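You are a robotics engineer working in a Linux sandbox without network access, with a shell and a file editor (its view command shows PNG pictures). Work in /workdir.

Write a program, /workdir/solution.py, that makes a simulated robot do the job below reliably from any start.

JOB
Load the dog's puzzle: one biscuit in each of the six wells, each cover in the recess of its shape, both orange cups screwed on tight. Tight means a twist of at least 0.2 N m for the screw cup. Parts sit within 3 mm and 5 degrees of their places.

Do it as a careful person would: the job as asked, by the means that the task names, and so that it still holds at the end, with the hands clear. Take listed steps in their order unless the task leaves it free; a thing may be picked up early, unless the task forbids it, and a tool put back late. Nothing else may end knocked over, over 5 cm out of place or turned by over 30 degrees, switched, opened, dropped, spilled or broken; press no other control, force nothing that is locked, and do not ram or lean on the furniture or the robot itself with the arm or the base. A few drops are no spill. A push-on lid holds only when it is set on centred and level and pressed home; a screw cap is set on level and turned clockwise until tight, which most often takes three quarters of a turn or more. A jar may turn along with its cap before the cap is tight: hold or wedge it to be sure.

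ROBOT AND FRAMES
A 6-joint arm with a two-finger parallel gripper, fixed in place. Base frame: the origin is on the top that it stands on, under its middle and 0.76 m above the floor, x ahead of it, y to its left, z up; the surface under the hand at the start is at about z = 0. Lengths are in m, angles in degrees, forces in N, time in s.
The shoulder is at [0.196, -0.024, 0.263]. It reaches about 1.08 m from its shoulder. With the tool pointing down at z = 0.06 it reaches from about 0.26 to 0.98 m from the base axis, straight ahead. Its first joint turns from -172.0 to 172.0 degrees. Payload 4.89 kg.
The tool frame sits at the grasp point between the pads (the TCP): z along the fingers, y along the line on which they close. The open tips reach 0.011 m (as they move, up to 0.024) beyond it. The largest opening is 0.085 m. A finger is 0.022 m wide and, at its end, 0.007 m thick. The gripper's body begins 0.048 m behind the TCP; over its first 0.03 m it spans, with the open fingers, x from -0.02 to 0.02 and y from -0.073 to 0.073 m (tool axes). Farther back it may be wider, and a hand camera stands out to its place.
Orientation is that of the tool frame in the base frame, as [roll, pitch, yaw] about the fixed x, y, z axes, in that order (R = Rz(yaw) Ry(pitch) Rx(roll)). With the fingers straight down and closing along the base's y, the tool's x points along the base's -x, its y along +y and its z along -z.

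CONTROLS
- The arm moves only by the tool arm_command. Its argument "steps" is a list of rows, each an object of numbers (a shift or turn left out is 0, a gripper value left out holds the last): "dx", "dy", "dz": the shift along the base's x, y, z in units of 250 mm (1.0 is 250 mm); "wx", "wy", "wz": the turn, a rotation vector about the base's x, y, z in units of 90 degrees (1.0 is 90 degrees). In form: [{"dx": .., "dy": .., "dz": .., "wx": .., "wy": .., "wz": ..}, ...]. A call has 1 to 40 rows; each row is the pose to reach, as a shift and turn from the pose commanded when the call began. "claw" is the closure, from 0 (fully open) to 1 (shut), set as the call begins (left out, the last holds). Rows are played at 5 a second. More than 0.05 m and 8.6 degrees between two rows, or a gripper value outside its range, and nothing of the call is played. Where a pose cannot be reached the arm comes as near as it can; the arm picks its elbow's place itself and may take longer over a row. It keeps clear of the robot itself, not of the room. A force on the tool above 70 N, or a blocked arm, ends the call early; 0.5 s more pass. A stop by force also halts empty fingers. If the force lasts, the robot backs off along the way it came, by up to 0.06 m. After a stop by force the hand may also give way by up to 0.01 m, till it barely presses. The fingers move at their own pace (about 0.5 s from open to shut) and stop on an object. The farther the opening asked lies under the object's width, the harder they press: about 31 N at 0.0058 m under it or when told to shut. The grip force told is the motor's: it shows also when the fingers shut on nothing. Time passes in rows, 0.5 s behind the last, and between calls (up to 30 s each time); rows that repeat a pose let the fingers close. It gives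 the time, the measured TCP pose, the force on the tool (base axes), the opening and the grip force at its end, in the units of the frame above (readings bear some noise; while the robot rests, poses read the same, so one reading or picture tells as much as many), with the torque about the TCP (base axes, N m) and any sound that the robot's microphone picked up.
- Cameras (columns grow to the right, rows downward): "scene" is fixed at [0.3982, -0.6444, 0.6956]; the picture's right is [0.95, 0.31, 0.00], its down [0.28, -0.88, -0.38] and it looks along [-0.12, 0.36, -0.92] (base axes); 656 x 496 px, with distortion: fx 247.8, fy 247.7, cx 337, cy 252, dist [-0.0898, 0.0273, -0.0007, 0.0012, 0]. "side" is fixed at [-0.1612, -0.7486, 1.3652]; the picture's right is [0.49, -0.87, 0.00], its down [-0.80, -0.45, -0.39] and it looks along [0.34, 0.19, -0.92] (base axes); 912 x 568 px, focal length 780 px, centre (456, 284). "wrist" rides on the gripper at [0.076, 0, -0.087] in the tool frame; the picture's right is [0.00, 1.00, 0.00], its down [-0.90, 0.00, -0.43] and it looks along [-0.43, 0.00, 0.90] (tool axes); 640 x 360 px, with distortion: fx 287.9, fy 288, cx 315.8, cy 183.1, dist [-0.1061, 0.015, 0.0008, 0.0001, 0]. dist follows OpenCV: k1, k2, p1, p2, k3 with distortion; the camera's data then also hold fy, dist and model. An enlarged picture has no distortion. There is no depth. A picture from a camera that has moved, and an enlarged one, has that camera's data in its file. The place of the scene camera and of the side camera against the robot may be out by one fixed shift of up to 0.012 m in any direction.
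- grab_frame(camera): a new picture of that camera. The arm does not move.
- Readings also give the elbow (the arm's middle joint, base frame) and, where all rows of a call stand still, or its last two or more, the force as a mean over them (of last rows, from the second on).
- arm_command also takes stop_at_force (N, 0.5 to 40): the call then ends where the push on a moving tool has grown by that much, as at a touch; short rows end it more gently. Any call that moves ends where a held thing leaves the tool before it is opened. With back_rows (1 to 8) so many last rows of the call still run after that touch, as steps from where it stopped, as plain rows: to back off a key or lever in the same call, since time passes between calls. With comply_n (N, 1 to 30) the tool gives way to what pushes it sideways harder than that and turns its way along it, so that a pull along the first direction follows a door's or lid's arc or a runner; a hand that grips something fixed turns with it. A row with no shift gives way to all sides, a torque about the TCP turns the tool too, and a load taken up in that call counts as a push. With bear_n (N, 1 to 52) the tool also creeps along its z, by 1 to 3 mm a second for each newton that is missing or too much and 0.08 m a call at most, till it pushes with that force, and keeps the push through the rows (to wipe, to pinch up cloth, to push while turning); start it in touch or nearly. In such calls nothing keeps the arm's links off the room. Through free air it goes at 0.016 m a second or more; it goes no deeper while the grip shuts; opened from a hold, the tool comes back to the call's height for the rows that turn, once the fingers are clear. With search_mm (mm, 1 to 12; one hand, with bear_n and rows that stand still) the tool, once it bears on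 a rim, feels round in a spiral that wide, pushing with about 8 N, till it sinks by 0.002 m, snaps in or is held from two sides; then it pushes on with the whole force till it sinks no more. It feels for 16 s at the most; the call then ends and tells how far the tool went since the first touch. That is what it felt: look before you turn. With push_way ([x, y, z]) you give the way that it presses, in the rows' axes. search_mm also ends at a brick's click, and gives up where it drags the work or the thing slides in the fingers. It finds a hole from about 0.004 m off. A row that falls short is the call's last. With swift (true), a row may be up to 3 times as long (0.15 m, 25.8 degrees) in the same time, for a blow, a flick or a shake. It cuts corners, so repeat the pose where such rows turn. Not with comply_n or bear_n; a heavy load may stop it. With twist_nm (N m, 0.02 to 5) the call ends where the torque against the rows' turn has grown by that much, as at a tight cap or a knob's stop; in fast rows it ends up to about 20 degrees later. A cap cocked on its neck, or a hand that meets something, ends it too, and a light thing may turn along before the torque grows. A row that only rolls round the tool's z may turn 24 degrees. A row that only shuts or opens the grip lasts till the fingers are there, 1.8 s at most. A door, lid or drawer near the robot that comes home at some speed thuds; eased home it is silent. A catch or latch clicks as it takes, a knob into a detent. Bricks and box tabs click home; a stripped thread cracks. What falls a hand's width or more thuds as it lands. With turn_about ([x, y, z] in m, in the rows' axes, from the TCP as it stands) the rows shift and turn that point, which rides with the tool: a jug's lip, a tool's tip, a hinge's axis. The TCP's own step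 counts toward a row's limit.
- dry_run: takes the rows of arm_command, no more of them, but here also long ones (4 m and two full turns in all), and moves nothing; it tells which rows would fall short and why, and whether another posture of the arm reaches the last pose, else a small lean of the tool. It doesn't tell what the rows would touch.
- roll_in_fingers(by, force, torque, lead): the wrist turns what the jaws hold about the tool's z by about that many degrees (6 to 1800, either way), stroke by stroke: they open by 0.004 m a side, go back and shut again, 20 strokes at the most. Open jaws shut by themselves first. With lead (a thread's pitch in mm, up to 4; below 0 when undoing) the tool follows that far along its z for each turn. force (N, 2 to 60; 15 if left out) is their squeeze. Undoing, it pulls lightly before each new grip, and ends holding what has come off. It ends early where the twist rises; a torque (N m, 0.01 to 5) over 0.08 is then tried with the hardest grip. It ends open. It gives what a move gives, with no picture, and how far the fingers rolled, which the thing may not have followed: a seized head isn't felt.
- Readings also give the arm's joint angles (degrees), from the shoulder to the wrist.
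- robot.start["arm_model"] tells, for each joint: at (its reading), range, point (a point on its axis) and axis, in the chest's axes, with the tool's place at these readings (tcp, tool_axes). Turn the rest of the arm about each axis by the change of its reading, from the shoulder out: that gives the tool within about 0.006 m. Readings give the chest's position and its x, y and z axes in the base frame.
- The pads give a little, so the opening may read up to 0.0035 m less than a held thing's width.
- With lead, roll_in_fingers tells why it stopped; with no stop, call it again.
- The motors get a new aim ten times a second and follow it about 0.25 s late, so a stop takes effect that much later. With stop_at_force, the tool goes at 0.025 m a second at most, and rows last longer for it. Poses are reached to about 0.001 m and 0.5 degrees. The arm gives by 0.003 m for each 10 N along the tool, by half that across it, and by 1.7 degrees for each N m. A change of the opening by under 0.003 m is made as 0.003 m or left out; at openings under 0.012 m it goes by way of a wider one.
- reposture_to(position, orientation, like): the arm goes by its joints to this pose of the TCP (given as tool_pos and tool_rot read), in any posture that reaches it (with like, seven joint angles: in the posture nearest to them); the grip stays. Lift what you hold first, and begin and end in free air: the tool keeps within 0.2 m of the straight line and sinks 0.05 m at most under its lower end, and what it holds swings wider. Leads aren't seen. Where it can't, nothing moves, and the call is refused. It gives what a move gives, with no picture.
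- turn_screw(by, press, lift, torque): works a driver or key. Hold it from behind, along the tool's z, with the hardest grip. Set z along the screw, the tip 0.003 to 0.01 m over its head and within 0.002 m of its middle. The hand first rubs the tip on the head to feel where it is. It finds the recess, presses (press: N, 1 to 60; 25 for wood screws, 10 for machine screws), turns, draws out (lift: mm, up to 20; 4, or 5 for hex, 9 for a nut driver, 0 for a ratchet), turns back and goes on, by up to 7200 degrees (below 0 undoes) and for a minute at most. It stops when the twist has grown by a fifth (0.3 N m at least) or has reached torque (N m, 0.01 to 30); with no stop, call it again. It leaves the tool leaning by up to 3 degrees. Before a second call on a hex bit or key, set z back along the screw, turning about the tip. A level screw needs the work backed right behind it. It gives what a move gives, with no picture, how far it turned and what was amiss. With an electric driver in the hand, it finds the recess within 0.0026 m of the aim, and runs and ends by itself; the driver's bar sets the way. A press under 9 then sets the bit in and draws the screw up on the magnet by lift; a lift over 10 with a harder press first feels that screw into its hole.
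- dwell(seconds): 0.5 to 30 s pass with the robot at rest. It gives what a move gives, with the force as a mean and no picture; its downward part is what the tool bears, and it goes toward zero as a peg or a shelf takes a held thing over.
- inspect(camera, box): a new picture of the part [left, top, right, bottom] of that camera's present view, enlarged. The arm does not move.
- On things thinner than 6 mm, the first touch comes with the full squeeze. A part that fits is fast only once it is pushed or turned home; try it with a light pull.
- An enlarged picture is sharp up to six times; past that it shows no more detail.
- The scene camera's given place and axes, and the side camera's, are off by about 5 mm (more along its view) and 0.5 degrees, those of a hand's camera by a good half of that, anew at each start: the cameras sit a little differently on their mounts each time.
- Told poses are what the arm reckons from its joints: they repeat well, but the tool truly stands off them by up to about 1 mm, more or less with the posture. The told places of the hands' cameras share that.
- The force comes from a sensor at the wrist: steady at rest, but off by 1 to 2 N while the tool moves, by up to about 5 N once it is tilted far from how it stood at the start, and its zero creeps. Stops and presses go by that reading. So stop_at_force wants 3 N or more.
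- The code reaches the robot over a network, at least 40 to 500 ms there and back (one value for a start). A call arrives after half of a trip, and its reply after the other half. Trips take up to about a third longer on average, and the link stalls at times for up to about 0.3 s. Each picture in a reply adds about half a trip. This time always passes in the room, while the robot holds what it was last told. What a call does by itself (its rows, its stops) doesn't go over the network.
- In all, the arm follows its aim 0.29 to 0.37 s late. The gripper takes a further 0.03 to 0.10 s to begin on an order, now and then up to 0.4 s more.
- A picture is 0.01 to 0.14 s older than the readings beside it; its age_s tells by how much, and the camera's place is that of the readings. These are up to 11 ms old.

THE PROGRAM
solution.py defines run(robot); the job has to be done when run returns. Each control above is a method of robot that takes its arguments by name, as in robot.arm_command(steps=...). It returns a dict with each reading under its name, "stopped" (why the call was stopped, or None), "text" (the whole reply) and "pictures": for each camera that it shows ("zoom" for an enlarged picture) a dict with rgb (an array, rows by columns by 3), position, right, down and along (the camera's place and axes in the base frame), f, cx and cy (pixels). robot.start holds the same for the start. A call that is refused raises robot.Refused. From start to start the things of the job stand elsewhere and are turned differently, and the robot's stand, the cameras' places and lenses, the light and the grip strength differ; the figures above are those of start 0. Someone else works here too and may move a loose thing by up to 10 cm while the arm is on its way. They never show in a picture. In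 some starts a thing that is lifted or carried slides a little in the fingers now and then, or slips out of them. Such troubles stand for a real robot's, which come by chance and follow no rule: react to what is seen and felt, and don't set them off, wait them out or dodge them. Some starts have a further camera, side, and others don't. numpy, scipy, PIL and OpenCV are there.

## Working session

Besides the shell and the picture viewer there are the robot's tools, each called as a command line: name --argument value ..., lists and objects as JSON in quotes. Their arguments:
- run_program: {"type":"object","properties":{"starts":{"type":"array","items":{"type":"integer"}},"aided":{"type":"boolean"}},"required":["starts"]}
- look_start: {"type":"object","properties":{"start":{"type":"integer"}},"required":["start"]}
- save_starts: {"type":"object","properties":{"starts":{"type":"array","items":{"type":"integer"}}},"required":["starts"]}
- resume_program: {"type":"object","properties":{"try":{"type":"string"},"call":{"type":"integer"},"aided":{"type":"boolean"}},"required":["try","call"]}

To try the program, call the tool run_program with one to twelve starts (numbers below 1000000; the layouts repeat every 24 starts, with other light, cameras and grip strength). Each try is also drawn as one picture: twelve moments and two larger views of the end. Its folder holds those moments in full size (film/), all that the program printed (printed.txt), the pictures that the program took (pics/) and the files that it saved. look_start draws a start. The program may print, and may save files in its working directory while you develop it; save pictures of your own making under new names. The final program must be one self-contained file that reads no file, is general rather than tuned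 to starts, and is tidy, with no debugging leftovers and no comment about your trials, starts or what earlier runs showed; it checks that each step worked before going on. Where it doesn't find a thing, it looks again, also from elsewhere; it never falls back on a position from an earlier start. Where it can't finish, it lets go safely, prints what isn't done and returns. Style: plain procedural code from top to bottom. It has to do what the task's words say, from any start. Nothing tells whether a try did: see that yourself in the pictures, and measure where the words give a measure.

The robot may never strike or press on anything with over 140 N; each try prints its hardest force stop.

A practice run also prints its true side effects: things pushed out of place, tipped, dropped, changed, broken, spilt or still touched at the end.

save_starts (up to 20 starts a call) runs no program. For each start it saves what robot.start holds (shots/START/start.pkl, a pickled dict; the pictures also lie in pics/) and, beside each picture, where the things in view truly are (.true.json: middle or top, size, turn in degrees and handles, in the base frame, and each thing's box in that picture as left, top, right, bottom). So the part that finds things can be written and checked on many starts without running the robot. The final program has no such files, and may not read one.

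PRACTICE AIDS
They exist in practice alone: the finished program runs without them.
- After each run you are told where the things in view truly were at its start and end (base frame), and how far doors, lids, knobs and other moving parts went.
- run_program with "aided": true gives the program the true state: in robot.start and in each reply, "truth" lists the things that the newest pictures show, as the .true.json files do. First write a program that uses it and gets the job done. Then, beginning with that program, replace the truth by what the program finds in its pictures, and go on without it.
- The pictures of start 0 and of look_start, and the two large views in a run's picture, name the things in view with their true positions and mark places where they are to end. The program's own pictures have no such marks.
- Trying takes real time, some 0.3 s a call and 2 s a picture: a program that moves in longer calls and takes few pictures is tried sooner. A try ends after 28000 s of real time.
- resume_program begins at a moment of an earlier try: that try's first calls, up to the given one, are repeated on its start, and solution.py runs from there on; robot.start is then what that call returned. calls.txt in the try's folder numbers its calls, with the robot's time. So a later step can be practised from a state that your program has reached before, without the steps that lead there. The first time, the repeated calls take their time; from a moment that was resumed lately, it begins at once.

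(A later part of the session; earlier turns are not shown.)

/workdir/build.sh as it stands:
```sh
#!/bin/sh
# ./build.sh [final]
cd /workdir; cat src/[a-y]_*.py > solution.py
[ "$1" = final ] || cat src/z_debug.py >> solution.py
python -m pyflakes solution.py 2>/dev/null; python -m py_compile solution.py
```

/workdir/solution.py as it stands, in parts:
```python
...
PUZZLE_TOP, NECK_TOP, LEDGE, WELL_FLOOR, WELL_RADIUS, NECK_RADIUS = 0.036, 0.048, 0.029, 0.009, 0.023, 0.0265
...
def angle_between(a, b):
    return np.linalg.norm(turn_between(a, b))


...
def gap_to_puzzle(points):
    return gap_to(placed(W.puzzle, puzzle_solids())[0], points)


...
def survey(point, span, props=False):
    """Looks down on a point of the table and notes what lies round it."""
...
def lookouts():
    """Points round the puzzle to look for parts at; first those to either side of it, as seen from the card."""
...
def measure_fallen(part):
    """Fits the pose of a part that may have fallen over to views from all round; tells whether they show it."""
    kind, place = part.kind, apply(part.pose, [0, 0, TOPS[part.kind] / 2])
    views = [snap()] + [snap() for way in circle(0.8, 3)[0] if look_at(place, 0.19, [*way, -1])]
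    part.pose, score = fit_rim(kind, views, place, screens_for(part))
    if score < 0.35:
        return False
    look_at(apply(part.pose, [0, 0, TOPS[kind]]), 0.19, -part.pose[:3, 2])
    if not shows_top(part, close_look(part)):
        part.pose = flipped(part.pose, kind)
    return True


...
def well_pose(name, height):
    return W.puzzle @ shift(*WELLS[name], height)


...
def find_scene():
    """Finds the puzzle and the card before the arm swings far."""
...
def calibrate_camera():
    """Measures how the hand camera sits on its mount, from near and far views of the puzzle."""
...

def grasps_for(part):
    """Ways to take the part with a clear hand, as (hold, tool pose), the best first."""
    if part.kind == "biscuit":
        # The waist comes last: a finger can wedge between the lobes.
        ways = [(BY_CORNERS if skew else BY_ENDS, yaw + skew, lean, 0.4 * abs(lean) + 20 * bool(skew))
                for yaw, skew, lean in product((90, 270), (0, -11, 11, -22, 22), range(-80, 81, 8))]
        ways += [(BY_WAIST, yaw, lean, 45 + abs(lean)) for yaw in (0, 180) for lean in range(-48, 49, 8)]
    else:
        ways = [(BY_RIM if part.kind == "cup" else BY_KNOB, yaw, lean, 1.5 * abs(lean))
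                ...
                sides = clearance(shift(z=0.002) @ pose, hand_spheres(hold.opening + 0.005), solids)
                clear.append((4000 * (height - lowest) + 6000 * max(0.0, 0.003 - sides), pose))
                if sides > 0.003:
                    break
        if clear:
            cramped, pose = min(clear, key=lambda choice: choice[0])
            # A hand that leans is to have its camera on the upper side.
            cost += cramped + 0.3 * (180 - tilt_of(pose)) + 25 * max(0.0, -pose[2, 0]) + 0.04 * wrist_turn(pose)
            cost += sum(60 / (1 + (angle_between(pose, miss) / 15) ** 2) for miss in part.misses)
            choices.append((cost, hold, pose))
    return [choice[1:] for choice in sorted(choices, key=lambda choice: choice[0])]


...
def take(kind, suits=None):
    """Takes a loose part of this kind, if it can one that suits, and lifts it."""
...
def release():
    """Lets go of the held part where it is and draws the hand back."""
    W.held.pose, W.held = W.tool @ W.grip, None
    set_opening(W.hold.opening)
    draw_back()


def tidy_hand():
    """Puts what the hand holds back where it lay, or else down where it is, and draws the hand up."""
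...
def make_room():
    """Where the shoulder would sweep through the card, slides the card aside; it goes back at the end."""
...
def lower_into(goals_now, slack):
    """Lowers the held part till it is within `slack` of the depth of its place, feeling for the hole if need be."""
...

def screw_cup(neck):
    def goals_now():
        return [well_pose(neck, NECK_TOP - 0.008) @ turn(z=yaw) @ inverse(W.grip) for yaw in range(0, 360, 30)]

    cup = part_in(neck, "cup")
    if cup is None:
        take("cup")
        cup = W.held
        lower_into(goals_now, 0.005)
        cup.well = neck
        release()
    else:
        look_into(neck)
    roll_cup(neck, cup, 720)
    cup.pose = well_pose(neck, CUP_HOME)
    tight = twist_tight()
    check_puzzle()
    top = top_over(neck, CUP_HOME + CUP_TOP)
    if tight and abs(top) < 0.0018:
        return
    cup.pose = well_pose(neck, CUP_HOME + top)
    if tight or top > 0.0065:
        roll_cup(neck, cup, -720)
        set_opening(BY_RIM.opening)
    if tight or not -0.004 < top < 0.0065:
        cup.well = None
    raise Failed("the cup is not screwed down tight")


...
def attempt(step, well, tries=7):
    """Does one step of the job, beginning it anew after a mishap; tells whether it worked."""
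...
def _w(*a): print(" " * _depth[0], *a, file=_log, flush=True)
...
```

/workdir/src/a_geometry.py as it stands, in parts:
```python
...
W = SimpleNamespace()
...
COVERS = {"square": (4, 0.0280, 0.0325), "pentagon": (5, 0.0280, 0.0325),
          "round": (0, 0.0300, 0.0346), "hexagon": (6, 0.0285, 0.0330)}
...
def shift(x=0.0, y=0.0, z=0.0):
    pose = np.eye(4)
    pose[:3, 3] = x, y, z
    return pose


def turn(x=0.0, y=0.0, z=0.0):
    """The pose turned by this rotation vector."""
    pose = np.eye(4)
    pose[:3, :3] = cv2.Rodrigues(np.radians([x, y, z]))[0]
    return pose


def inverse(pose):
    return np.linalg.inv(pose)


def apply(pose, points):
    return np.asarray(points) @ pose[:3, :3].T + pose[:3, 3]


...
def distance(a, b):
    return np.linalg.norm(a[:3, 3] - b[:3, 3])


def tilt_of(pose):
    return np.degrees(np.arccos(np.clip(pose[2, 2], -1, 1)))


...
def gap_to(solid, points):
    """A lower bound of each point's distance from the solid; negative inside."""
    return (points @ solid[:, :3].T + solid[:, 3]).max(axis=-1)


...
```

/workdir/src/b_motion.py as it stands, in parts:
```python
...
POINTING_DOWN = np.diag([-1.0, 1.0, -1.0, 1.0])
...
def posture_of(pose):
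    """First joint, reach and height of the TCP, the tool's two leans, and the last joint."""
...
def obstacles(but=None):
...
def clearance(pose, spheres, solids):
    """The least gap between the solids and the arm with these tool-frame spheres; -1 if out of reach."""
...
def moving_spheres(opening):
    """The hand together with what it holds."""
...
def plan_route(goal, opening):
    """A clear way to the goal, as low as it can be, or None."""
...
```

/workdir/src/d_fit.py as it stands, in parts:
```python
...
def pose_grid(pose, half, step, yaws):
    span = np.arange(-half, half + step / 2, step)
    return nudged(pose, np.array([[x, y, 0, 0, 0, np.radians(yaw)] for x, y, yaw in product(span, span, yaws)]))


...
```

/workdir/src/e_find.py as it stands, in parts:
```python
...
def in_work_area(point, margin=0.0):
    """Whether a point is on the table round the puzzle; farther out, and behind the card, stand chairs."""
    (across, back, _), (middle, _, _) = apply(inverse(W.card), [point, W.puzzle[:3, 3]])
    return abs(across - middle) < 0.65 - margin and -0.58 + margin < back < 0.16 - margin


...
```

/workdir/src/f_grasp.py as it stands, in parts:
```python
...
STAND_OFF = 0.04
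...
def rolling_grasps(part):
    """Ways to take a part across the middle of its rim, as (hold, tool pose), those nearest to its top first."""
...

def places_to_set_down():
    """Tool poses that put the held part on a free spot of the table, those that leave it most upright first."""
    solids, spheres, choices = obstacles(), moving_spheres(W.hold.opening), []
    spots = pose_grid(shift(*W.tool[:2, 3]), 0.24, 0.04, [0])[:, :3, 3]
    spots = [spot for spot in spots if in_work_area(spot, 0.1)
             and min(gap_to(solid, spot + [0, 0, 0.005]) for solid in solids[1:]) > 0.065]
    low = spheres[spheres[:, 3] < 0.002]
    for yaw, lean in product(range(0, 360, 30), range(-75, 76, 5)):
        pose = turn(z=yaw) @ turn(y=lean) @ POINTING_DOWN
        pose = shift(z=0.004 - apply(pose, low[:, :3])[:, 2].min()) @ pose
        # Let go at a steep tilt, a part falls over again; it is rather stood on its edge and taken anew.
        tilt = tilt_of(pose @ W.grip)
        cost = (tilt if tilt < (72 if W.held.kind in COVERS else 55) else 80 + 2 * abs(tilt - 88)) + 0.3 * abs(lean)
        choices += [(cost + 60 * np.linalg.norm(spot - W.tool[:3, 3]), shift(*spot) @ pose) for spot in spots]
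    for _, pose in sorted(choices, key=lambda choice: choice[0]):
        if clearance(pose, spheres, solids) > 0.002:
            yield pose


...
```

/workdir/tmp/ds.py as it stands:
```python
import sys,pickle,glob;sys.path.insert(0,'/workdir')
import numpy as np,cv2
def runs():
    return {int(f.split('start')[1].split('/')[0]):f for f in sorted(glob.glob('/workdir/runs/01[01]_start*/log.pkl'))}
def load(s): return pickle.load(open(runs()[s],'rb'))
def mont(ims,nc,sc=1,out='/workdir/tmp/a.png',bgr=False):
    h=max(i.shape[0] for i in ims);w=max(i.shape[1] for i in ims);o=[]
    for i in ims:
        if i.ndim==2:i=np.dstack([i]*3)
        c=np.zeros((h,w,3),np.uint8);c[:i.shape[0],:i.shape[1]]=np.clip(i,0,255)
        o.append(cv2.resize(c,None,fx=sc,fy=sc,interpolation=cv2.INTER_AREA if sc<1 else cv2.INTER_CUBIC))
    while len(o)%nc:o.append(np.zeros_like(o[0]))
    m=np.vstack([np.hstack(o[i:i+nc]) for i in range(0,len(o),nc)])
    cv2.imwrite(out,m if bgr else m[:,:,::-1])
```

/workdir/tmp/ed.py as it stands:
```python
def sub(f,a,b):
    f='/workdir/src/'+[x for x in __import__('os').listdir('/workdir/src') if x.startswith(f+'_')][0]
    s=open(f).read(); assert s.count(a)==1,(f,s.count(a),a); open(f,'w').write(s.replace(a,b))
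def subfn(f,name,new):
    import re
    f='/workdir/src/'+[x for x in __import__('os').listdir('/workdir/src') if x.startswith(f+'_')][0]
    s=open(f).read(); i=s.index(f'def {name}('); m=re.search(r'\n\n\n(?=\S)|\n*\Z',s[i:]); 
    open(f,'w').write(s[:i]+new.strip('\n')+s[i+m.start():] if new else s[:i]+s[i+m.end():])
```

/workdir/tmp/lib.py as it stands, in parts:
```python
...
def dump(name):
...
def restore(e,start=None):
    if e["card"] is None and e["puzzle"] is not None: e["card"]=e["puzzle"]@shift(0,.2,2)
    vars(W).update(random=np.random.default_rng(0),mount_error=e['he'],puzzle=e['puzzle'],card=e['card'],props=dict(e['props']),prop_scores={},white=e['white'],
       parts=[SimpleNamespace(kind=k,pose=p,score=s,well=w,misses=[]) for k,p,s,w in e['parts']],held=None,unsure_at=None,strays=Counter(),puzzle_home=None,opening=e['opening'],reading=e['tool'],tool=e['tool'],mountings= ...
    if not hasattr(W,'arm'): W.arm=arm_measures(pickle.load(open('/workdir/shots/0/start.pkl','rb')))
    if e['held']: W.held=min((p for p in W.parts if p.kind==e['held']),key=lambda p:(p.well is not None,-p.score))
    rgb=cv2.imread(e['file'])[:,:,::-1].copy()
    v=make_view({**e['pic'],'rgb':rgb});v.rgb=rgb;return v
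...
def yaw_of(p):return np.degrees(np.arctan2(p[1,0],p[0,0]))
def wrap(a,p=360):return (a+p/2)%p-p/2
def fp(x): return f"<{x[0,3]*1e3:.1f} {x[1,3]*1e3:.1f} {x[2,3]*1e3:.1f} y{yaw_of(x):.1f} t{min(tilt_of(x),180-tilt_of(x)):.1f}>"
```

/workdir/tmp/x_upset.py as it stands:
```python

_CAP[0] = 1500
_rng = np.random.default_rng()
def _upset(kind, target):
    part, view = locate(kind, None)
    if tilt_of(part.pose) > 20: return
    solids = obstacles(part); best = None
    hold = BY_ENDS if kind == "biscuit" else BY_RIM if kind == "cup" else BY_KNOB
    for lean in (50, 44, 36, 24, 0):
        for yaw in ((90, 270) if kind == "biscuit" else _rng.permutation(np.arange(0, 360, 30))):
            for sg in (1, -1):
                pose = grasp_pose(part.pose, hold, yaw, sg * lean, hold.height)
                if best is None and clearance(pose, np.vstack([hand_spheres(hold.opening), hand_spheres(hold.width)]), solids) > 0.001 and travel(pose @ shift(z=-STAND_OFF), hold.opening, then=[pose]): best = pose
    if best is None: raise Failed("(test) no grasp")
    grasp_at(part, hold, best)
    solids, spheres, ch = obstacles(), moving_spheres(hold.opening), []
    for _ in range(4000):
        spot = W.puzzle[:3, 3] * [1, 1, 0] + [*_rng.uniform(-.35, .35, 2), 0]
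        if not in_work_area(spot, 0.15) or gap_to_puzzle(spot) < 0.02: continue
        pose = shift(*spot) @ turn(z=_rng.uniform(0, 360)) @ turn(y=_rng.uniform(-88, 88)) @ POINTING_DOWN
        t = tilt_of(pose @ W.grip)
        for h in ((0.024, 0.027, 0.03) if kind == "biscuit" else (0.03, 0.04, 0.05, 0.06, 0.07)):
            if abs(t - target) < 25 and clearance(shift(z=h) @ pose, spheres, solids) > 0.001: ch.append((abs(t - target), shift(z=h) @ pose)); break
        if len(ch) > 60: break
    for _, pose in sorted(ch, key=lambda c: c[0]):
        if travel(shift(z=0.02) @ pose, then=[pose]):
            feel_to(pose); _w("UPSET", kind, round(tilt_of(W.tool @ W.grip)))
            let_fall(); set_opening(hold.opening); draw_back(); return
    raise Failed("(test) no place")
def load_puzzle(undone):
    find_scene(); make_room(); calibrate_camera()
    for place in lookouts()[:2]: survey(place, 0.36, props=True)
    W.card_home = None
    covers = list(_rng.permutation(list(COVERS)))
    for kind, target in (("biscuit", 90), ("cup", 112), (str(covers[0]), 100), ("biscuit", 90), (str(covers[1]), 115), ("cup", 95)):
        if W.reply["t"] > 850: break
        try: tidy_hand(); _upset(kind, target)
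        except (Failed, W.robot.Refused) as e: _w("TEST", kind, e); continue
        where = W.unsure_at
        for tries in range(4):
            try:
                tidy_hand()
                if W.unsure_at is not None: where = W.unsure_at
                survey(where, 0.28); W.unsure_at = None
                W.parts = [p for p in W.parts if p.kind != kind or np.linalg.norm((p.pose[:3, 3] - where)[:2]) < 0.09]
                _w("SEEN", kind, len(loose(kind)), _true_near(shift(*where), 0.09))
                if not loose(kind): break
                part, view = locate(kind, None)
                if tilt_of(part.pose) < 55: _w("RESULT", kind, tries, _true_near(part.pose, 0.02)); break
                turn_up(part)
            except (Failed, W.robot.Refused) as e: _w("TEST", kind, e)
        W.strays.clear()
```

```bash
cd /workdir; for d in runs/040*; do echo $d; grep -E 'UPSET|SEEN|RESULT|TEST|measure_fallen|turn_up|FAILED|!!|END|^  search.*( rim | top )|^  feel_to' $d/log.txt | cut -c1-200; done
```

```text
runs/040_start48
 UPSET biscuit 90
 SEEN biscuit 1 [bone biscuit [ 7. -2.  6.] tilt 0 z [0.0, 0.012]] [screw cup [ 37. -52.  12.] tilt 0 z [0.0, 0.023]]
 RESULT biscuit 0 [bone biscuit [-1.  1.  6.] tilt 0 z [0.0, 0.012]]
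 UPSET cup 112
 SEEN cup 1 [bone biscuit [-19. -10.   6.] tilt 0 z [0.0, 0.012]] [bone biscuit [62. 36. 16.] tilt 0 z [0.01, 0.022]] [screw cup [36. 28. 30.] tilt 160 z [0.005, 0.055]]
  search cup rim (v86,v89,v92,v95) (<262.8 -247.4 20.1 y-115.5 t19.2>,0.9094)
  search cup top (v98) (<262.1 -247.2 20.1 y-93.0 t19.2>,0.08269)
 measure_fallen True <255.5 -245.4 41.8 y64.5 t19.2> tilt 161 [bone biscuit [ 26.   7. -15.] tilt 0 z [0.01, 0.022]] [screw cup [-0. -1. -1.] tilt 160 z [0.005, 0.055]]
 [228s #98] turn_up cup<255.5 -245.4 41.8 y64.5 t19.2>s0.47
  feel_to False goal <271.2 -249.4 37.9 y164.8 t60.8> at <271.2 -249.4 37.9 y164.8 t60.8> F [2.8, -2.2, -4.7]
  feel_to True goal <145.1 -377.7 35.5 y-120.0 t50.0> at <144.6 -378.3 38.1 y-120.0 t50.1> F [0.7, 1.3, 1.1]
 SEEN cup 1 [screw cup [-2. -5. 12.] tilt 0 z [0.0, 0.023]]
 RESULT cup 1 [screw cup [-1.  1. 12.] tilt 0 z [0.0, 0.023]]
 UPSET hexagon 99
 SEEN hexagon 1 [pentagon cover [ 0. 31. 26.] tilt 0 z [0.01, 0.041]] [round cover [ -5. -59.  26.] tilt 0 z [0.01, 0.041]] [hexagon cover [-46. -27.  31.] tilt 11 z [0.01, 0.051]]
 RESULT hexagon 0 [hexagon cover [-1.  1. 16.] tilt 11 z [0.01, 0.051]]
 UPSET biscuit 90
 SEEN biscuit 1 [bone biscuit [ 4.  6. 11.] tilt 90 z [0.0, 0.022]]
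  search biscuit rim (v163,v166,v169,v172) (<459.5 -234.1 10.3 y141.3 t89.5>,0.6451)
  search biscuit top (v175) (<460.2 -234.4 10.3 y142.9 t89.5>,0.4606)
 measure_fallen True <459.5 -234.1 10.3 y141.3 t89.5> tilt 89 [bone biscuit [-1. -1.  1.] tilt 90 z [0.0, 0.022]]
 [405s #175] turn_up biscuit<459.5 -234.1 10.3 y141.3 t89.5>s0.36
  feel_to False goal <469.1 -221.3 30.9 y50.1 t34.5> at <469.1 -221.3 30.9 y50.1 t34.5> F [2.3, -0.2, -2.5]
  feel_to True goal <522.5 -203.1 18.8 y-120.0 t55.0> at <521.8 -203.3 22.3 y-120.2 t54.6> F [3.8, -1.6, -2.9]
 SEEN biscuit 1 [bone biscuit [3. 6. 6.] tilt 0 z [0.0, 0.012]]
 RESULT biscuit 1 [bone biscuit [1. 1. 6.] tilt 0 z [0.0, 0.012]]
 UPSET square 113
 SEEN square 1 [bone biscuit [ 4. 62.  6.] tilt 0 z [0.0, 0.012]] [square cover [-29.   1.  16.] tilt 0 z [0.0, 0.031]] [screw cup [39. 14. 12.] tilt 0 z [0.0, 0.023]]
 RESULT square 0 [square cover [-1.  1. 16.] tilt 0 z [0.0, 0.031]]
 UPSET cup 95
 SEEN cup 1 [screw cup [13. 44. 12.] tilt 180 z [0.0, 0.023]]
  search cup rim (v242,v245,v248,v251) (<184.7 -579.8 2.3 y103.4 t2.9>,0.9162)
  search cup top (v254) (<182.0 -580.6 2.3 y110.3 t2.9>,0.07508)
 measure_fallen True <183.7 -580.4 25.2 y-76.6 t2.9> tilt 177 [screw cup [-1.  0. -2.] tilt 180 z [0.0, 0.023]]
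 [588s #254] turn_up cup<183.7 -580.4 25.2 y-76.6 t2.9>s0.59
  feel_to False goal <174.9 -588.8 23.3 y44.1 t62.8> at <174.9 -588.8 23.3 y44.1 t62.8> F [1.0, 2.3, 0.6]
  feel_to True goal <149.0 -613.2 39.5 y180.0 t30.0> at <148.5 -613.3 41.2 y-179.7 t30.1> F [0.4, 1.7, 2.4]
 SEEN cup 1 [screw cup [ 15. -10.  30.] tilt 90 z [-0.012, 0.071]]
  search cup rim (v275,v278,v281,v284) (<151.9 -623.1 30.1 y90.7 t86.9>,0.826)
  search cup top (v287) (<177.3 -620.0 28.8 y-80.0 t86.9>,0.06715)
 measure_fallen True <151.9 -623.1 30.1 y90.7 t86.9> tilt 93 [screw cup [-1. -0.  1.] tilt 90 z [-0.012, 0.071]]
 [661s #287] turn_up cup<151.9 -623.1 30.1 y90.7 t86.9>s0.60
  feel_to False goal <174.8 -622.3 38.0 y178.4 t53.2> at <174.8 -622.3 38.0 y178.4 t53.2> F [2.3, -2.4, -4.4]
  feel_to True goal <166.7 -620.6 19.9 y180.0 t40.0> at <166.4 -621.4 25.2 y-179.9 t39.9> F [1.0, 2.3, 0.8]
 SEEN cup 1 [screw cup [-1.  1. 12.] tilt 0 z [0.0, 0.023]]
 RESULT cup 2 [screw cup [-2. -0. 12.] tilt 0 z [0.0, 0.023]]
 END robot 709.4 real 945 cpu 114 calls 307 pics 76
runs/040_start61
 UPSET biscuit 89
 SEEN biscuit 1 [bone biscuit [ -7. -16.   6.] tilt 180 z [0.0, 0.012]]
 RESULT biscuit 0 [bone biscuit [-0. -0.  6.] tilt 180 z [0.0, 0.012]]
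 UPSET cup 112
 SEEN cup 1 [screw cup [57. -7. 22.] tilt 180 z [0.01, 0.033]]
  search cup rim (v118,v121,v124,v127) (<285.6 -264.5 11.9 y176.9 t2.1>,0.9032)
  search cup top (v130) (<285.3 -264.2 11.9 y-151.0 t2.1>,0.02265)
 measure_fallen True <285.2 -265.2 34.9 y-3.1 t2.1> tilt 178 [screw cup [-0.  1. -1.] tilt 180 z [0.01, 0.033]]
 [337s #130] turn_up cup<285.2 -265.2 34.9 y-3.1 t2.1>s0.57
  feel_to False goal <298.0 -263.1 32.7 y-167.6 t63.7> at <298.0 -263.1 32.7 y-167.6 t63.7> F [1.5, 0.3, -1.2]
 SEEN cup 1 [screw cup [56. -9. 22.] tilt 180 z [0.01, 0.033]]
  search cup rim (v149,v152,v155,v158) (<284.4 -266.0 12.0 y49.7 t3.5>,0.8992)
  search cup top (v161) (<285.6 -265.2 12.0 y80.6 t3.5>,0.02482)
 measure_fallen True <283.3 -266.9 35.0 y-130.3 t3.5> tilt 177 [screw cup [ 0.  0. -1.] tilt 180 z [0.01, 0.033]]
 [407s #161] turn_up cup<283.3 -266.9 35.0 y-130.3 t3.5>s0.57
  feel_to False goal <296.6 -263.5 32.1 y-162.6 t66.9> at <296.6 -263.5 32.1 y-162.6 t66.9> F [1.6, 0.7, -1.3]
 SEEN cup 1 [screw cup [ 56. -11.  22.] tilt 180 z [0.01, 0.033]]
  search cup rim (v180,v183,v186,v189) (<285.3 -269.2 12.3 y95.3 t2.6>,0.896)
  search cup top (v192) (<285.1 -270.9 12.3 y131.4 t2.6>,0.0299)
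 measure_fallen True <284.4 -268.5 35.3 y-84.7 t2.6> tilt 177 [screw cup [-1.  1. -2.] tilt 180 z [0.01, 0.033]]
 [477s #192] turn_up cup<284.4 -268.5 35.3 y-84.7 t2.6>s0.57
  feel_to False goal <297.3 -266.1 30.2 y-172.5 t63.3> at <297.3 -266.1 30.2 y-172.5 t63.3> F [1.5, 0.9, -0.7]
 SEEN cup 1 [screw cup [ 55. -12.  22.] tilt 180 z [0.01, 0.033]]
  search cup rim (v211,v214,v217,v220) (<283.7 -269.0 11.9 y-101.6 t1.3>,0.9008)
  search cup top (v223) (<282.6 -268.5 11.9 y-49.6 t1.3>,0.02842)
 measure_fallen True <283.3 -269.4 34.9 y78.4 t1.3> tilt 179 [screw cup [-1.  0. -1.] tilt 180 z [0.01, 0.033]]
 [547s #223] turn_up cup<283.3 -269.4 34.9 y78.4 t1.3>s0.57
  feel_to False goal <296.2 -267.9 32.6 y-171.7 t64.0> at <296.2 -267.9 32.6 y-171.7 t64.0> F [1.4, 1.0, -1.3]
 UPSET round 101
 SEEN round 1 [round cover [24. 33. 17.] tilt 134 z [-0.02, 0.054]]
  search round rim (v258,v261,v264,v267) (<341.6 -502.1 21.9 y51.5 t42.5>,0.7225)
  search round top (v270) (<343.2 -503.9 21.9 y35.0 t42.5>,0.0138)
 measure_fallen True <346.5 -505.7 28.5 y-128.5 t42.5> tilt 138 [round cover [-6.  4. -8.] tilt 134 z [-0.02, 0.054]]
 [665s #270] turn_up round<346.5 -505.7 28.5 y-128.5 t42.5>s0.56
  feel_to False goal <333.3 -498.7 32.6 y-38.7 t58.0> at <333.3 -498.7 32.6 y-38.7 t58.0> F [0.0, -3.3, 3.1]
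  feel_to True goal <302.8 -523.8 28.1 y-120.0 t45.0> at <302.4 -522.8 31.0 y-120.0 t45.1> F [-1.9, -2.2, 1.1]
 SEEN round 1 [bone biscuit [-47.  61.  14.] tilt 28 z [-0.001, 0.03]] [round cover [ 5.  4. 16.] tilt 0 z [0.0, 0.031]]
 RESULT round 1 [round cover [ 1. -0. 16.] tilt 0 z [0.0, 0.031]]
 UPSET biscuit 90
 SEEN biscuit 1 [bone biscuit [ 4.  8. 11.] tilt 90 z [0.0, 0.022]]
  search biscuit rim (v314,v317,v320,v323) (<763.6 -508.2 10.4 y-25.7 t89.2>,0.6427)
  search biscuit top (v326) (<759.2 -519.6 10.2 y154.0 t89.2>,0.4513)
 measure_fallen True <758.4 -519.0 10.2 y154.3 t89.2> tilt 89 [bone biscuit [1. 1. 1.] tilt 90 z [0.0, 0.022]]
 [810s #326] turn_up biscuit<758.4 -519.0 10.2 y154.3 t89.2>s0.50
  feel_to False goal <766.3 -502.5 28.9 y-116.1 t44.2> at <766.3 -502.5 28.9 y-116.1 t44.2> F [2.3, -0.8, -0.6]
  feel_to True goal <698.2 -557.3 20.8 y120.0 t40.0> at <698.0 -557.4 24.5 y120.6 t39.9> F [1.2, -2.6, 2.5]
 SEEN biscuit 1 [bone biscuit [ 5. -2.  6.] tilt 180 z [0.0, 0.012]]
 RESULT biscuit 1 [bone biscuit [2. 0. 6.] tilt 180 z [0.0, 0.012]]
 END robot 866.3 real 1085 cpu 100 calls 346 pics 86
```

```bash
cd /workdir/tmp; grep -A12 'turn_up cup' ../runs/040_start61/log.txt | cut -c1-220 | head -16; cat > q24.py <<'E'
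from lib import *
D=dump('040_start61'); e=[x for x in D if x['n']==130][0]; v=restore(e)
pose=shift(.2852,-.2652,.0349)@turn(z=-3)@turn(y=180)
part=SimpleNamespace(kind='cup',pose=pose,score=.6,well=None,misses=[]); W.parts.append(part)
t0=time.time()
for i,(hold,p) in enumerate(islice(rolling_grasps(part),60)):
    r=plan_route(p@shift(z=-STAND_OFF),hold.opening)
    if r: print(i,fp(p),posture_of(p),time.time()-t0); break
W.held,W.hold,W.grip=part,hold,inverse(p)@pose; W.tool=shift(z=.005)@p@shift(z=-STAND_OFF); W.opening=.058
for i,q in enumerate(islice(places_to_set_down(),200)):
    r=plan_route(shift(z=.02)@q,W.opening)
    if r or i%10==0: print(i,fp(q),round(tilt_of(q@W.grip)),posture_of(q),r is not None,round(time.time()-t0))
    if r: break
E
python q24.py
```

```text
 [337s #130] turn_up cup<285.2 -265.2 34.9 y-3.1 t2.1>s0.57
  feel_to False goal <298.0 -263.1 32.7 y-167.6 t63.7> at <298.0 -263.1 32.7 y-167.6 t63.7> F [1.5, 0.3, -1.2]
  set_opening 0.0510 -> 0.0585 25.9N
 feel_to True goal <298.0 -263.1 -5.2 y-167.6 t63.7> at <298.3 -263.1 33.9 y-167.6 t63.7> F [1.1, 1.5, 0.3]
 set_opening 0.0850 -> 0.0848 0.1N
 [366s #141] survey [ 227.7 -257.3    0. ] 0.28
  look_at True [-75.5   0.3   0.2  14.3  -4.7 -18. ]
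  note_parts bis(43,-412 0.68) bis(51,-314 0.67) bis(155,-317 0.64) cup(286,-267 0.56) hex(925,-298 0.79) bis(190,-575 0.75) rou(825,-404 0.72)
  -> survey True
 SEEN cup 1 [screw cup [56. -9. 22.] tilt 180 z [0.01, 0.033]]
 [372s #144] survey [ 285.8 -267.2   10.9] 0.2
  look_at True [-66.6   0.4   0.1  14.4  -4.3 -16.3]
  note_parts bis(156,-317 0.61) cup(284,-265 0.57) hex(925,-298 0.79) bis(190,-575 0.75) rou(825,-404 0.72) bis(43,-412 0.68) bis(51,-314 0.67)
--
 [407s #161] turn_up cup<283.3 -266.9 35.0 y-130.3 t3.5>s0.57
  feel_to False goal <296.6 -263.5 32.1 y-162.6 t66.9> at <296.6 -263.5 32.1 y-162.6 t66.9> F [1.6, 0.7, -1.3]
1 <290.8 -276.2 33.5 y117.0 t60.0> [-68.53   0.34   0.03  59.88  -4.78  -2.77] 1.0993375778198242
0 <306.5 -547.1 45.6 y180.0 t30.0> 90 [-90.88   0.54   0.05   0.51  30.   -91.01] True 1
```

```bash
cd /workdir/tmp; cat > q24.py <<'E'
from lib import *
D=dump('040_start61'); e=[x for x in D if x['n']==130][0]; v=restore(e)
pose=shift(.2852,-.2652,.0349)@turn(z=-3)@turn(y=180)@turn(x=2)
part=SimpleNamespace(kind='cup',pose=pose,score=.6,well=None,misses=[]); W.parts.append(part)
t0=time.time()
hold,p=min(islice(rolling_grasps(part),200),key=lambda c:distance(c[1],shift(.298,-.2631,.0327))+.001*abs(wrap(yaw_of(c[1])+167.6)))
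print(fp(p),posture_of(p))
W.held,W.hold,W.grip=part,hold,inverse(p)@pose; W.tool=shift(z=.005)@p@shift(z=-STAND_OFF); W.opening=.058
for i,q in enumerate(islice(places_to_set_down(),200)):
    r=plan_route(shift(z=.02)@q,W.opening)
    if r or i%10==0: print(i,fp(q),round(tilt_of(q@W.grip)),posture_of(q),r is not None,round(time.time()-t0))
    if r: break
for dz in (0,.02,.04,.06,.1): print(dz,clearance(shift(z=dz)@W.tool,moving_spheres(.058),obstacles()))
E
python q24.py
```

```text
<297.1 -262.2 33.4 y-168.4 t60.6> [-40.89   0.35   0.03  44.09 -46.94 -34.84]
0 0.013705357458034279
0.02 0.02355732185503734
0.04 0.0334092862520404
0.06 0.04326125064904346
0.1 0.06296517944304955
```

```bash
cd /workdir/tmp; cat > e4.py <<'E'
from ed import *
subfn('f','places_to_set_down','''
def places_to_set_down():
    """Tool poses that put the held part on a free spot of the table, those that leave it most upright first."""
    solids, spheres, choices = obstacles(), moving_spheres(W.hold.opening), []
    spots = [spot for spot in pose_grid(W.puzzle, 0.5, 0.05, [0])[:, :3, 3] * [1, 1, 0]
             if in_work_area(spot, 0.08) and min(gap_to(solid, spot + [0, 0, 0.005]) for solid in solids[1:]) > 0.065]
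    spots = sorted(spots, key=lambda spot: np.linalg.norm(spot - W.tool[:3, 3]))[:20]
    tips_and_part = spheres[spheres[:, 3] < 0.002, :3]
    for yaw, lean in product(range(0, 360, 30), range(-75, 76, 5)):
        pose = turn(z=yaw) @ turn(y=lean) @ POINTING_DOWN
        pose = shift(z=0.004 - apply(pose, tips_and_part)[:, 2].min()) @ pose
        # Let go at a steep tilt, a part falls over again; it is rather stood on its edge and taken anew.
        tilt = tilt_of(pose @ W.grip)
        cost = (tilt if tilt < (72 if W.held.kind in COVERS else 55) else 80 + 2 * abs(tilt - 88)) + 0.3 * abs(lean)
        choices += [(cost + 0.3 * rank, shift(*spot) @ pose) for rank, spot in enumerate(spots)]
    return (pose for _, pose in sorted(choices, key=lambda choice: choice[0])
            if clearance(pose, spheres, solids) > 0.002)
''')
E
python e4.py; python q24.py; sed -n '/^def locate/,/^def take/p' ../src/f_grasp.py
```

```text
<297.1 -262.2 33.4 y-168.4 t60.6> [-40.89   0.35   0.03  44.09 -46.94 -34.84]
0 <294.8 -541.3 45.8 y180.0 t30.0> 90 [-92.14   0.53   0.05   1.24  29.98 -92.47] True 3
0 0.013705357458034279
0.02 0.02355732185503734
0.04 0.0334092862520404
0.06 0.04326125064904346
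0.1 0.06296517944304955
def locate(kind, suits):
    """Finds a loose part of this kind and leaves the hand camera close over it; gives it and the view."""
    places, doubtful = [(place, span) for span in (0.36, 0.25) for place in lookouts()], []
    while True:
        parts = [part for part in loose(kind) if sum(distance(part.pose, pose) < 0.02 for pose in doubtful) < 2]
        if W.unsure_at is not None:
            place, W.unsure_at = W.unsure_at, None
            survey(place, 0.28)
        elif parts and len(doubtful) < 20:
            expected = next(filter(suits, parts), parts[0])
            doubtful.append(expected.pose)
            if survey(expected.pose[:3, 3], 0.2):
                part = next((part for part in loose(kind) if distance(part.pose, expected.pose) < 0.03), expected)
                forget(part)
                view = close_look(part)
                found = measure_part(part, [view])
                upright = found and tilt_of(part.pose) < 45 and (kind == "biscuit" or shows_top(part, view))
                if W.strays[kind] and not upright:
                    found = measure_fallen(part)
                if found:
                    W.parts.append(part)
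                    return part, view
        elif places:
            survey(*places.pop(0))
        else:
            raise Missing(f"no loose {kind} was found")


def squeeze(hold):
    """Shuts the fingers on something of about the hold's width or a little less; tells whether they hold it."""
    for narrower in 0.8 * hold.bite * np.arange(4):
        set_opening(hold.width - hold.bite - narrower)
        if W.reply["grasp_force"] > 1500 * hold.bite:
            return -0.009 < W.opening - hold.width < 0.0035
        # The gripper makes no small changes, so the next try begins from a wider opening.
        set_opening(W.opening + 0.004)
    return False


def grasp_at(part, hold, pose):
    """Goes in to the grasp pose that the open hand stands before, grips the part and lifts it."""
    part.misses.append(pose)
    touched = feel_to(pose)
    if distance(W.tool, pose) > 0.003:
        draw_back()
        raise Failed(f"the fingers met something beside the {part.kind}")
    if touched:
        rise(0.001)
    if not squeeze(hold):
        set_opening(hold.opening)
        draw_back()
        raise Failed(f"the fingers missed the {part.kind}")
    W.held, W.hold, W.grip = part, hold, inverse(W.tool) @ part.pose
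    lifted = shift(z=0.012) @ W.tool
    follow([lifted] + line(lifted, shift(z=0.005) @ pose @ shift(z=-STAND_OFF), 0.015))


def rolling_grasps(part):
    """Ways to take a part across the middle of its rim, as (hold, tool pose), those nearest to its top first."""
    middle, rim, choices = part.pose @ shift(z=TOPS[part.kind] / 2), EDGES[f"{part.kind} rim"][:, :3], []
    for yaw in (90, 270) if part.kind == "biscuit" else range(0, 360, 6):
        width = np.ptp(rim @ turn(z=yaw)[:3, 1])
        hold = BY_ENDS if part.kind == "biscuit" else Hold(width, FULL_OPENING, 0.0, 0.008)
        for lean, higher in product(range(-180, 180, 5), (0.0, 0.003, 0.006)):
            pose = middle @ turn(z=yaw) @ turn(y=lean) @ POINTING_DOWN @ shift(z=0.005 - tip_reach(width))
            if width < 0.07 and tilt_of(pose) > 110:
                cost = abs(lean) + 2000 * (width + higher) + 20 * abs(pose[2, 1]) + 0.02 * wrist_turn(pose)
                choices.append((cost, hold, shift(z=higher) @ pose))
    solids = obstacles(part)
    for _, hold, pose in sorted(choices, key=lambda choice: choice[0]):
        if clearance(pose, np.vstack([hand_spheres(hold.opening), hand_spheres(hold.width)]), solids) > 0.001:
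            yield hold, pose


def places_to_set_down():
    """Tool poses that put the held part on a free spot of the table, those that leave it most upright first."""
    solids, spheres, choices = obstacles(), moving_spheres(W.hold.opening), []
    spots = [spot for spot in pose_grid(W.puzzle, 0.5, 0.05, [0])[:, :3, 3] * [1, 1, 0]
             if in_work_area(spot, 0.08) and min(gap_to(solid, spot + [0, 0, 0.005]) for solid in solids[1:]) > 0.065]
    spots = sorted(spots, key=lambda spot: np.linalg.norm(spot - W.tool[:3, 3]))[:20]
    tips_and_part = spheres[spheres[:, 3] < 0.002, :3]
    for yaw, lean in product(range(0, 360, 30), range(-75, 76, 5)):
        pose = turn(z=yaw) @ turn(y=lean) @ POINTING_DOWN
        pose = shift(z=0.004 - apply(pose, tips_and_part)[:, 2].min()) @ pose
        # Let go at a steep tilt, a part falls over again; it is rather stood on its edge and taken anew.
        tilt = tilt_of(pose @ W.grip)
        cost = (tilt if tilt < (72 if W.held.kind in COVERS else 55) else 80 + 2 * abs(tilt - 88)) + 0.3 * abs(lean)
        choices += [(cost + 0.3 * rank, shift(*spot) @ pose) for rank, spot in enumerate(spots)]
    return (pose for _, pose in sorted(choices, key=lambda choice: choice[0])
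            if clearance(pose, spheres, solids) > 0.002)


def turn_up(part):
    """Takes a part that has fallen over, rolls it toward upright about the closing line and sets it down."""
    for hold, pose in islice(rolling_grasps(part), 60):
        if travel(pose @ shift(z=-STAND_OFF), hold.opening, then=[pose]):
            grasp_at(part, hold, pose)
            break
    else:
        return drag_clear(part)
    for pose in islice(places_to_set_down(), 60):
        if travel(shift(z=0.02) @ pose, then=[pose]):
            feel_to(shift(z=-0.006) @ pose, 3.0)
            rise(0.001)
            let_fall()
            set_opening(hold.opening)
            return draw_back()


def take(kind, suits=None):
```

```bash
cd /workdir/tmp; cat > e5.py <<'E'
from ed import *
sub('e','''    if score < 0.35:
        return False
    look_at''','''    if score < 0.45:
        return False
    look_at''')
sub('f','''def grasps_for(part):''','''def likeness_to_misses(part, pose):
    """A cost that steers a grasp away from those that have already failed on this part."""
    return sum(60 / (1 + (angle_between(pose, miss) / 15) ** 2) for miss in part.misses)


def grasps_for(part):''')
sub('f','''            cost += sum(60 / (1 + (angle_between(pose, miss) / 15) ** 2) for miss in part.misses)
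            choices.append((cost, hold, pose))''','''            choices.append((cost + likeness_to_misses(part, pose), hold, pose))''')
sub('f','''                choices.append((cost, hold, shift(z=higher) @ pose))''','''                choices.append((cost + likeness_to_misses(part, pose), hold, shift(z=higher) @ pose))''')
E
python e5.py; python - <<'E'
s=open('x_upset.py').read()
s=s[:s.index('def load_puzzle')].replace("spot = W.puzzle[:3, 3] * [1, 1, 0] + [*_rng.uniform(-.35, .35, 2), 0]","spot = apply(W.puzzle, [_rng.uniform(-.15, .15), _rng.uniform(-.11, .11), 0.04])").replace(" or gap_to_puzzle(spot) < 0.02","").replace("_CAP[0] = 1500","_CAP[0] = 1400")
s+='''
def screw_cup(neck):
    take("cup"); cup = W.held
    lower_into(lambda: [well_pose(neck, NECK_TOP - 0.008) @ turn(z=yaw) @ inverse(W.grip) for yaw in range(0, 360, 30)], 0.005)
    cup.well = neck; release()
def load_puzzle(undone):
    find_scene(); make_room(); calibrate_camera(); undone.clear()
    for place in lookouts()[:2]: survey(place, 0.36, props=True)
    W.card_home = None
    covers = [str(c) for c in _rng.permutation(list(COVERS))]
    for kind, well in [(covers[0],) * 2, ("cup", "far neck"), (covers[1],) * 2, (covers[2],) * 2, ("cup", "near neck"), (covers[3],) * 2]:
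        if W.reply["t"] > 950: break
        try: tidy_hand(); _upset(kind, _rng.uniform(85, 125))
        except (Failed, W.robot.Refused) as e: _w("TEST", kind, e); continue
        _w("RESULT", kind, attempt(screw_cup if kind == "cup" else fit_cover, well, 5))
'''
open('x_upset2.py','w').write(s)
E
cd ..; ./build.sh; cat tmp/x_upset2.py >> solution.py; python -c "import solution"
```

```text
(no output)
```

run_program --starts '[51,66]' --aided true

```text
start 51: the program ran to its end; ended at 872 s after 411 calls; force stops 0; side effects: none; picture: runs/041_start51/film.png
truly, at the start (base frame, m): dog puzzle middle [0.369, 0.073, 0.024], turned 141.0 degrees; bone biscuit middle [0.118, 0.168, 0.006], turned -57.0 degrees; bone biscuit middle [0.09, 0.41, 0.012], turned -43.0 degrees; bone biscuit middle [0.175, 0.376, 0.016], turned -35.0 degrees; bone biscuit middle [0.052, 0.311, 0.016], turned -6.0 degrees; bone biscuit middle [0.137, 0.323, 0.016], turned 160.0 degrees; bone biscuit middle [0.002, 0.35, 0.006], turned -88.0 degrees; square cover middle [0.476, -0.185, 0.016], turned 130.0 degrees; pentagon cover middle [0.633, 0.001, 0.026], turned -39.0 degrees; round cover middle [0.587, -0.129, 0.026], turned -146.0 degrees; hexagon cover middle [0.726, -0.158, 0.026], turned -45.0 degrees; screw cup middle [0.511, -0.09, 0.022], turned -45.0 degrees; screw cup middle [0.655, -0.087, 0.022], turned -45.0 degrees; leaflet middle [0.586, 0.299, 0.133], turned -43.0 degrees; pepper mill middle [0.717, 0.404, 0.09], turned 54.0 degrees; drinking glass middle [0.649, 0.469, 0.055], turned 49.0 degrees
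truly, at the end (base frame, m): dog puzzle middle [0.438, 0.125, 0.024], turned 137.0 degrees; bone biscuit middle [0.118, 0.168, 0.006], turned -57.0 degrees; bone biscuit middle [0.09, 0.41, 0.012], turned -43.0 degrees; bone biscuit middle [0.175, 0.376, 0.016], turned -35.0 degrees; bone biscuit middle [0.052, 0.311, 0.016], turned -6.0 degrees; bone biscuit middle [0.137, 0.323, 0.016], turned 160.0 degrees; bone biscuit middle [0.002, 0.35, 0.006], turned -88.0 degrees; square cover middle [0.405, -0.153, 0.016], turned 130.0 degrees; pentagon cover middle [0.343, 0.155, 0.045], turned -7.0 degrees; round cover middle [0.532, 0.097, 0.045], turned -31.0 degrees; hexagon cover middle [0.404, 0.218, 0.045], turned 77.0 degrees; screw cup middle [0.468, 0.158, 0.054], turned 107.0 degrees; screw cup middle [0.407, 0.092, 0.054], turned -43.0 degrees; leaflet middle [0.586, 0.299, 0.133], turned -43.0 degrees; cover board middle [0.619, -0.124, 0.005], turned -45.0 degrees; pillar candle middle [0.773, 0.337, 0.067], turned -45.0 degrees
At the far neck well: the cup had fallen over.
At the near neck well: the cup had fallen over.
The puzzle is loaded.

start 66: the program ran to its end; ended at 916 s after 455 calls; force stops 0; side effects: none; picture: runs/041_start66/film.png
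truly, at the start (base frame, m): dog puzzle middle [0.615, 0.12, 0.024], turned 45.0 degrees; bone biscuit middle [0.251, -0.135, 0.013], turned -165.0 degrees; bone biscuit middle [0.346, -0.139, 0.016], turned 92.0 degrees; bone biscuit middle [0.301, -0.187, 0.013], turned -75.0 degrees; bone biscuit middle [0.401, -0.301, 0.006], turned -114.0 degrees; bone biscuit middle [0.58, -0.111, 0.006], turned -174.0 degrees; bone biscuit middle [0.494, -0.155, 0.013], turned -52.0 degrees; square cover middle [0.938, 0.37, 0.026], turned 45.0 degrees; pentagon cover middle [0.691, 0.327, 0.026], turned -52.0 degrees; round cover middle [0.827, 0.276, 0.026], turned -103.0 degrees; hexagon cover middle [0.865, 0.443, 0.026], turned 45.0 degrees; screw cup middle [0.862, 0.17, 0.012], turned -111.0 degrees; screw cup middle [0.794, 0.373, 0.022], turned 45.0 degrees; biscuit board middle [0.4, -0.095, 0.005], turned 45.0 degrees; leaflet middle [0.431, 0.303, 0.133], turned 50.0 degrees
truly, at the end (base frame, m): dog puzzle middle [0.615, 0.12, 0.024], turned 45.0 degrees; bone biscuit middle [0.251, -0.135, 0.013], turned -165.0 degrees; bone biscuit middle [0.346, -0.139, 0.016], turned 92.0 degrees; bone biscuit middle [0.301, -0.187, 0.013], turned -75.0 degrees; bone biscuit middle [0.401, -0.301, 0.006], turned -114.0 degrees; bone biscuit middle [0.58, -0.111, 0.006], turned -174.0 degrees; bone biscuit middle [0.494, -0.155, 0.013], turned -52.0 degrees; square cover middle [0.521, 0.089, 0.045], turned 45.0 degrees; pentagon cover middle [0.647, 0.217, 0.045], turned -27.0 degrees; round cover middle [0.584, 0.026, 0.045], turned -86.0 degrees; hexagon cover middle [0.71, 0.15, 0.045], turned -135.0 degrees; screw cup middle [0.647, 0.088, 0.054], turned -135.0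 degrees; screw cup middle [0.583, 0.152, 0.054], turned -135.0 degrees; leaflet middle [0.431, 0.303, 0.133], turned 50.0 degrees; biscuit board middle [0.4, -0.095, 0.005], turned 45.0 degrees; pepper mill middle [0.318, 0.423, 0.09], turned 140.0 degrees
At the far neck well: the cup had fallen over.
At the near neck well: the cup had fallen over.
At the near neck well: the cup had fallen over.
At the square well: the square had fallen over.
At the square well: the square had fallen over.
The puzzle is loaded.
```

```bash
cd /workdir; for d in runs/041*; do echo $d; grep -E 'UPSET|SEEN|RESULT|TEST|measure_fallen|turn_up|drag_clear|FAILED|!!|END|^ *search.*( rim )' $d/log.txt | cut -c1-200; done
```

```text
runs/041_start51
 TEST square the fingers missed the square
 UPSET cup 119
   search cup rim (v89,v92,v95,v98) (<403.3 249.0 37.3 y119.1 t2.5>,0.8987)
  measure_fallen True <403.5 248.0 60.2 y-60.9 t2.5> tilt 177 [screw cup [ 1. -0. -1.] tilt 180 z [0.036, 0.059]]
  [217s #101] turn_up cup<403.5 248.0 60.2 y-60.9 t2.5>s0.58
  FAILED take the cup had fallen over
 RESULT cup True
 UPSET pentagon 115
 RESULT pentagon True
 UPSET hexagon 109
    search hexagon rim (v237,v240,v243,v247) (<532.7 222.9 20.9 y-45.3 t51.8>,0.7759)
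   measure_fallen True <532.7 222.9 20.9 y-45.3 t51.8> tilt 52 [hexagon cover [-5. -6.  7.] tilt 52 z [-0.012, 0.074]]
  !! #268 arm_command tool_pos: [0.4056, 0.2204, 0.0691] mean force: [-0.95, 0.4, 6.86] moment: [-0.08, -0.1, 0.03] opening: 0.0173 grasp_force: 22.9 the tool went since the first touch: [-0.0001, 0.0
 RESULT hexagon True
  search cup rim (v280,v283,v286,v289) (<954.1 -59.5 17.7 y41.6 t74.8>,0.4067)
 measure_fallen False <954.1 -59.5 17.7 y41.6 t74.8> tilt 75 [fork [ 29.  -3. -19.] tilt 0 z [0.0, 0.003]]
  search cup rim (v295,v298,v302,v305) (<355.3 473.9 29.1 y-90.1 t89.9>,0.6187)
 measure_fallen True <332.3 473.9 29.1 y89.9 t89.9> tilt 90 [screw cup [ 2. -1.  1.] tilt 90 z [-0.003, 0.062]]
   search cup rim (v313,v316,v319,v322) (<335.7 475.0 27.0 y88.9 t89.3>,0.5832)
  measure_fallen True <335.7 475.0 27.0 y88.9 t89.3> tilt 91 [screw cup [-1. -2.  3.] tilt 90 z [-0.003, 0.062]]
  [707s #326] turn_up cup<335.7 475.0 27.0 y88.9 t89.3>s0.45
  FAILED take the cup had fallen over
 RESULT cup True
 UPSET round 87
 RESULT round True
 END robot 871.8 real 1095 cpu 138 calls 411 pics 102
runs/041_start66
 UPSET hexagon 112
 !! #55 arm_command tool_pos: [0.4989, 0.1235, 0.1092] moment: [-0.29, 0.14, -0.27] opening: 0.036 grasp_force: 0.1 out of reach, approached as far as the arm can: row 2 (row 2: the arm would meet the
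  !! #77 arm_command tool_pos: [0.7101, 0.151, 0.0667] mean force: [-1.82, -0.2, 5.21] moment: [-0.06, -0.05, 0.02] opening: 0.0172 grasp_force: 19.2 the tool went since the first touch: [0.0003, 0.00
 RESULT hexagon True
 UPSET cup 87
   search cup rim (v107,v110,v113,v116) (<540.1 195.3 22.5 y-137.5 t56.1>,0.8309)
  measure_fallen True <526.9 209.0 35.4 y42.5 t56.1> tilt 124 [screw cup [-1. -2.  1.] tilt 121 z [-0.007, 0.067]]
  [261s #119] turn_up cup<526.9 209.0 35.4 y42.5 t56.1>s0.62
  FAILED take the cup had fallen over
 RESULT cup True
 UPSET pentagon 122
 RESULT pentagon True
 UPSET round 88
 RESULT round True
 UPSET cup 115
 !! #260 arm_command tool_pos: [0.5377, 0.0679, 0.0934] moment: [-0.11, 0.19, -0.11] opening: 0.076 grasp_force: 0.0 out of reach, approached as far as the arm can: row 3 (row 3: the arm would meet th
   search cup rim (v268,v271,v274,v277) (<555.0 76.5 37.0 y-117.8 t2.7>,0.8156)
  measure_fallen True <554.7 77.6 60.0 y62.2 t2.7> tilt 177 [screw cup [-2. -1. -1.] tilt 180 z [0.036, 0.059]]
  [579s #280] turn_up cup<554.7 77.6 60.0 y62.2 t2.7>s0.55
  FAILED take the cup had fallen over
   search cup rim (v300,v303,v306,v309) (<667.9 -78.0 30.4 y89.6 t87.8>,0.8186)
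  measure_fallen True <667.9 -78.0 30.4 y89.6 t87.8> tilt 88 [screw cup [-1. -1. -1.] tilt 90 z [-0.011, 0.07]]
  [641s #312] turn_up cup<667.9 -78.0 30.4 y89.6 t87.8>s0.62
  FAILED take the cup had fallen over
 RESULT cup True
 UPSET square 98
    search square rim (v369,v372,v375,v378) (<539.2 42.6 64.2 y-70.3 t89.0>,0.7658)
   measure_fallen True <539.2 42.6 64.2 y-70.3 t89.0> tilt 91 [square cover [ 9.  3. -0.] tilt 90 z [0.036, 0.092]]
   [774s #381] turn_up square<539.2 42.6 64.2 y-70.3 t89.0>s0.60
   FAILED take the square had fallen over
    search square rim (v402,v405,v408,v411) (<672.0 -70.8 21.0 y-119.8 t1.8>,0.8466)
   measure_fallen True <671.9 -70.6 30.0 y60.2 t1.8> tilt 178 [square cover [ -1.  -0. -10.] tilt 180 z [0.0, 0.031]]
   [839s #414] turn_up square<671.9 -70.6 30.0 y60.2 t1.8>s0.59
   FAILED take the square had fallen over
 RESULT square True
 END robot 916.0 real 1175 cpu 124 calls 455 pics 104
```

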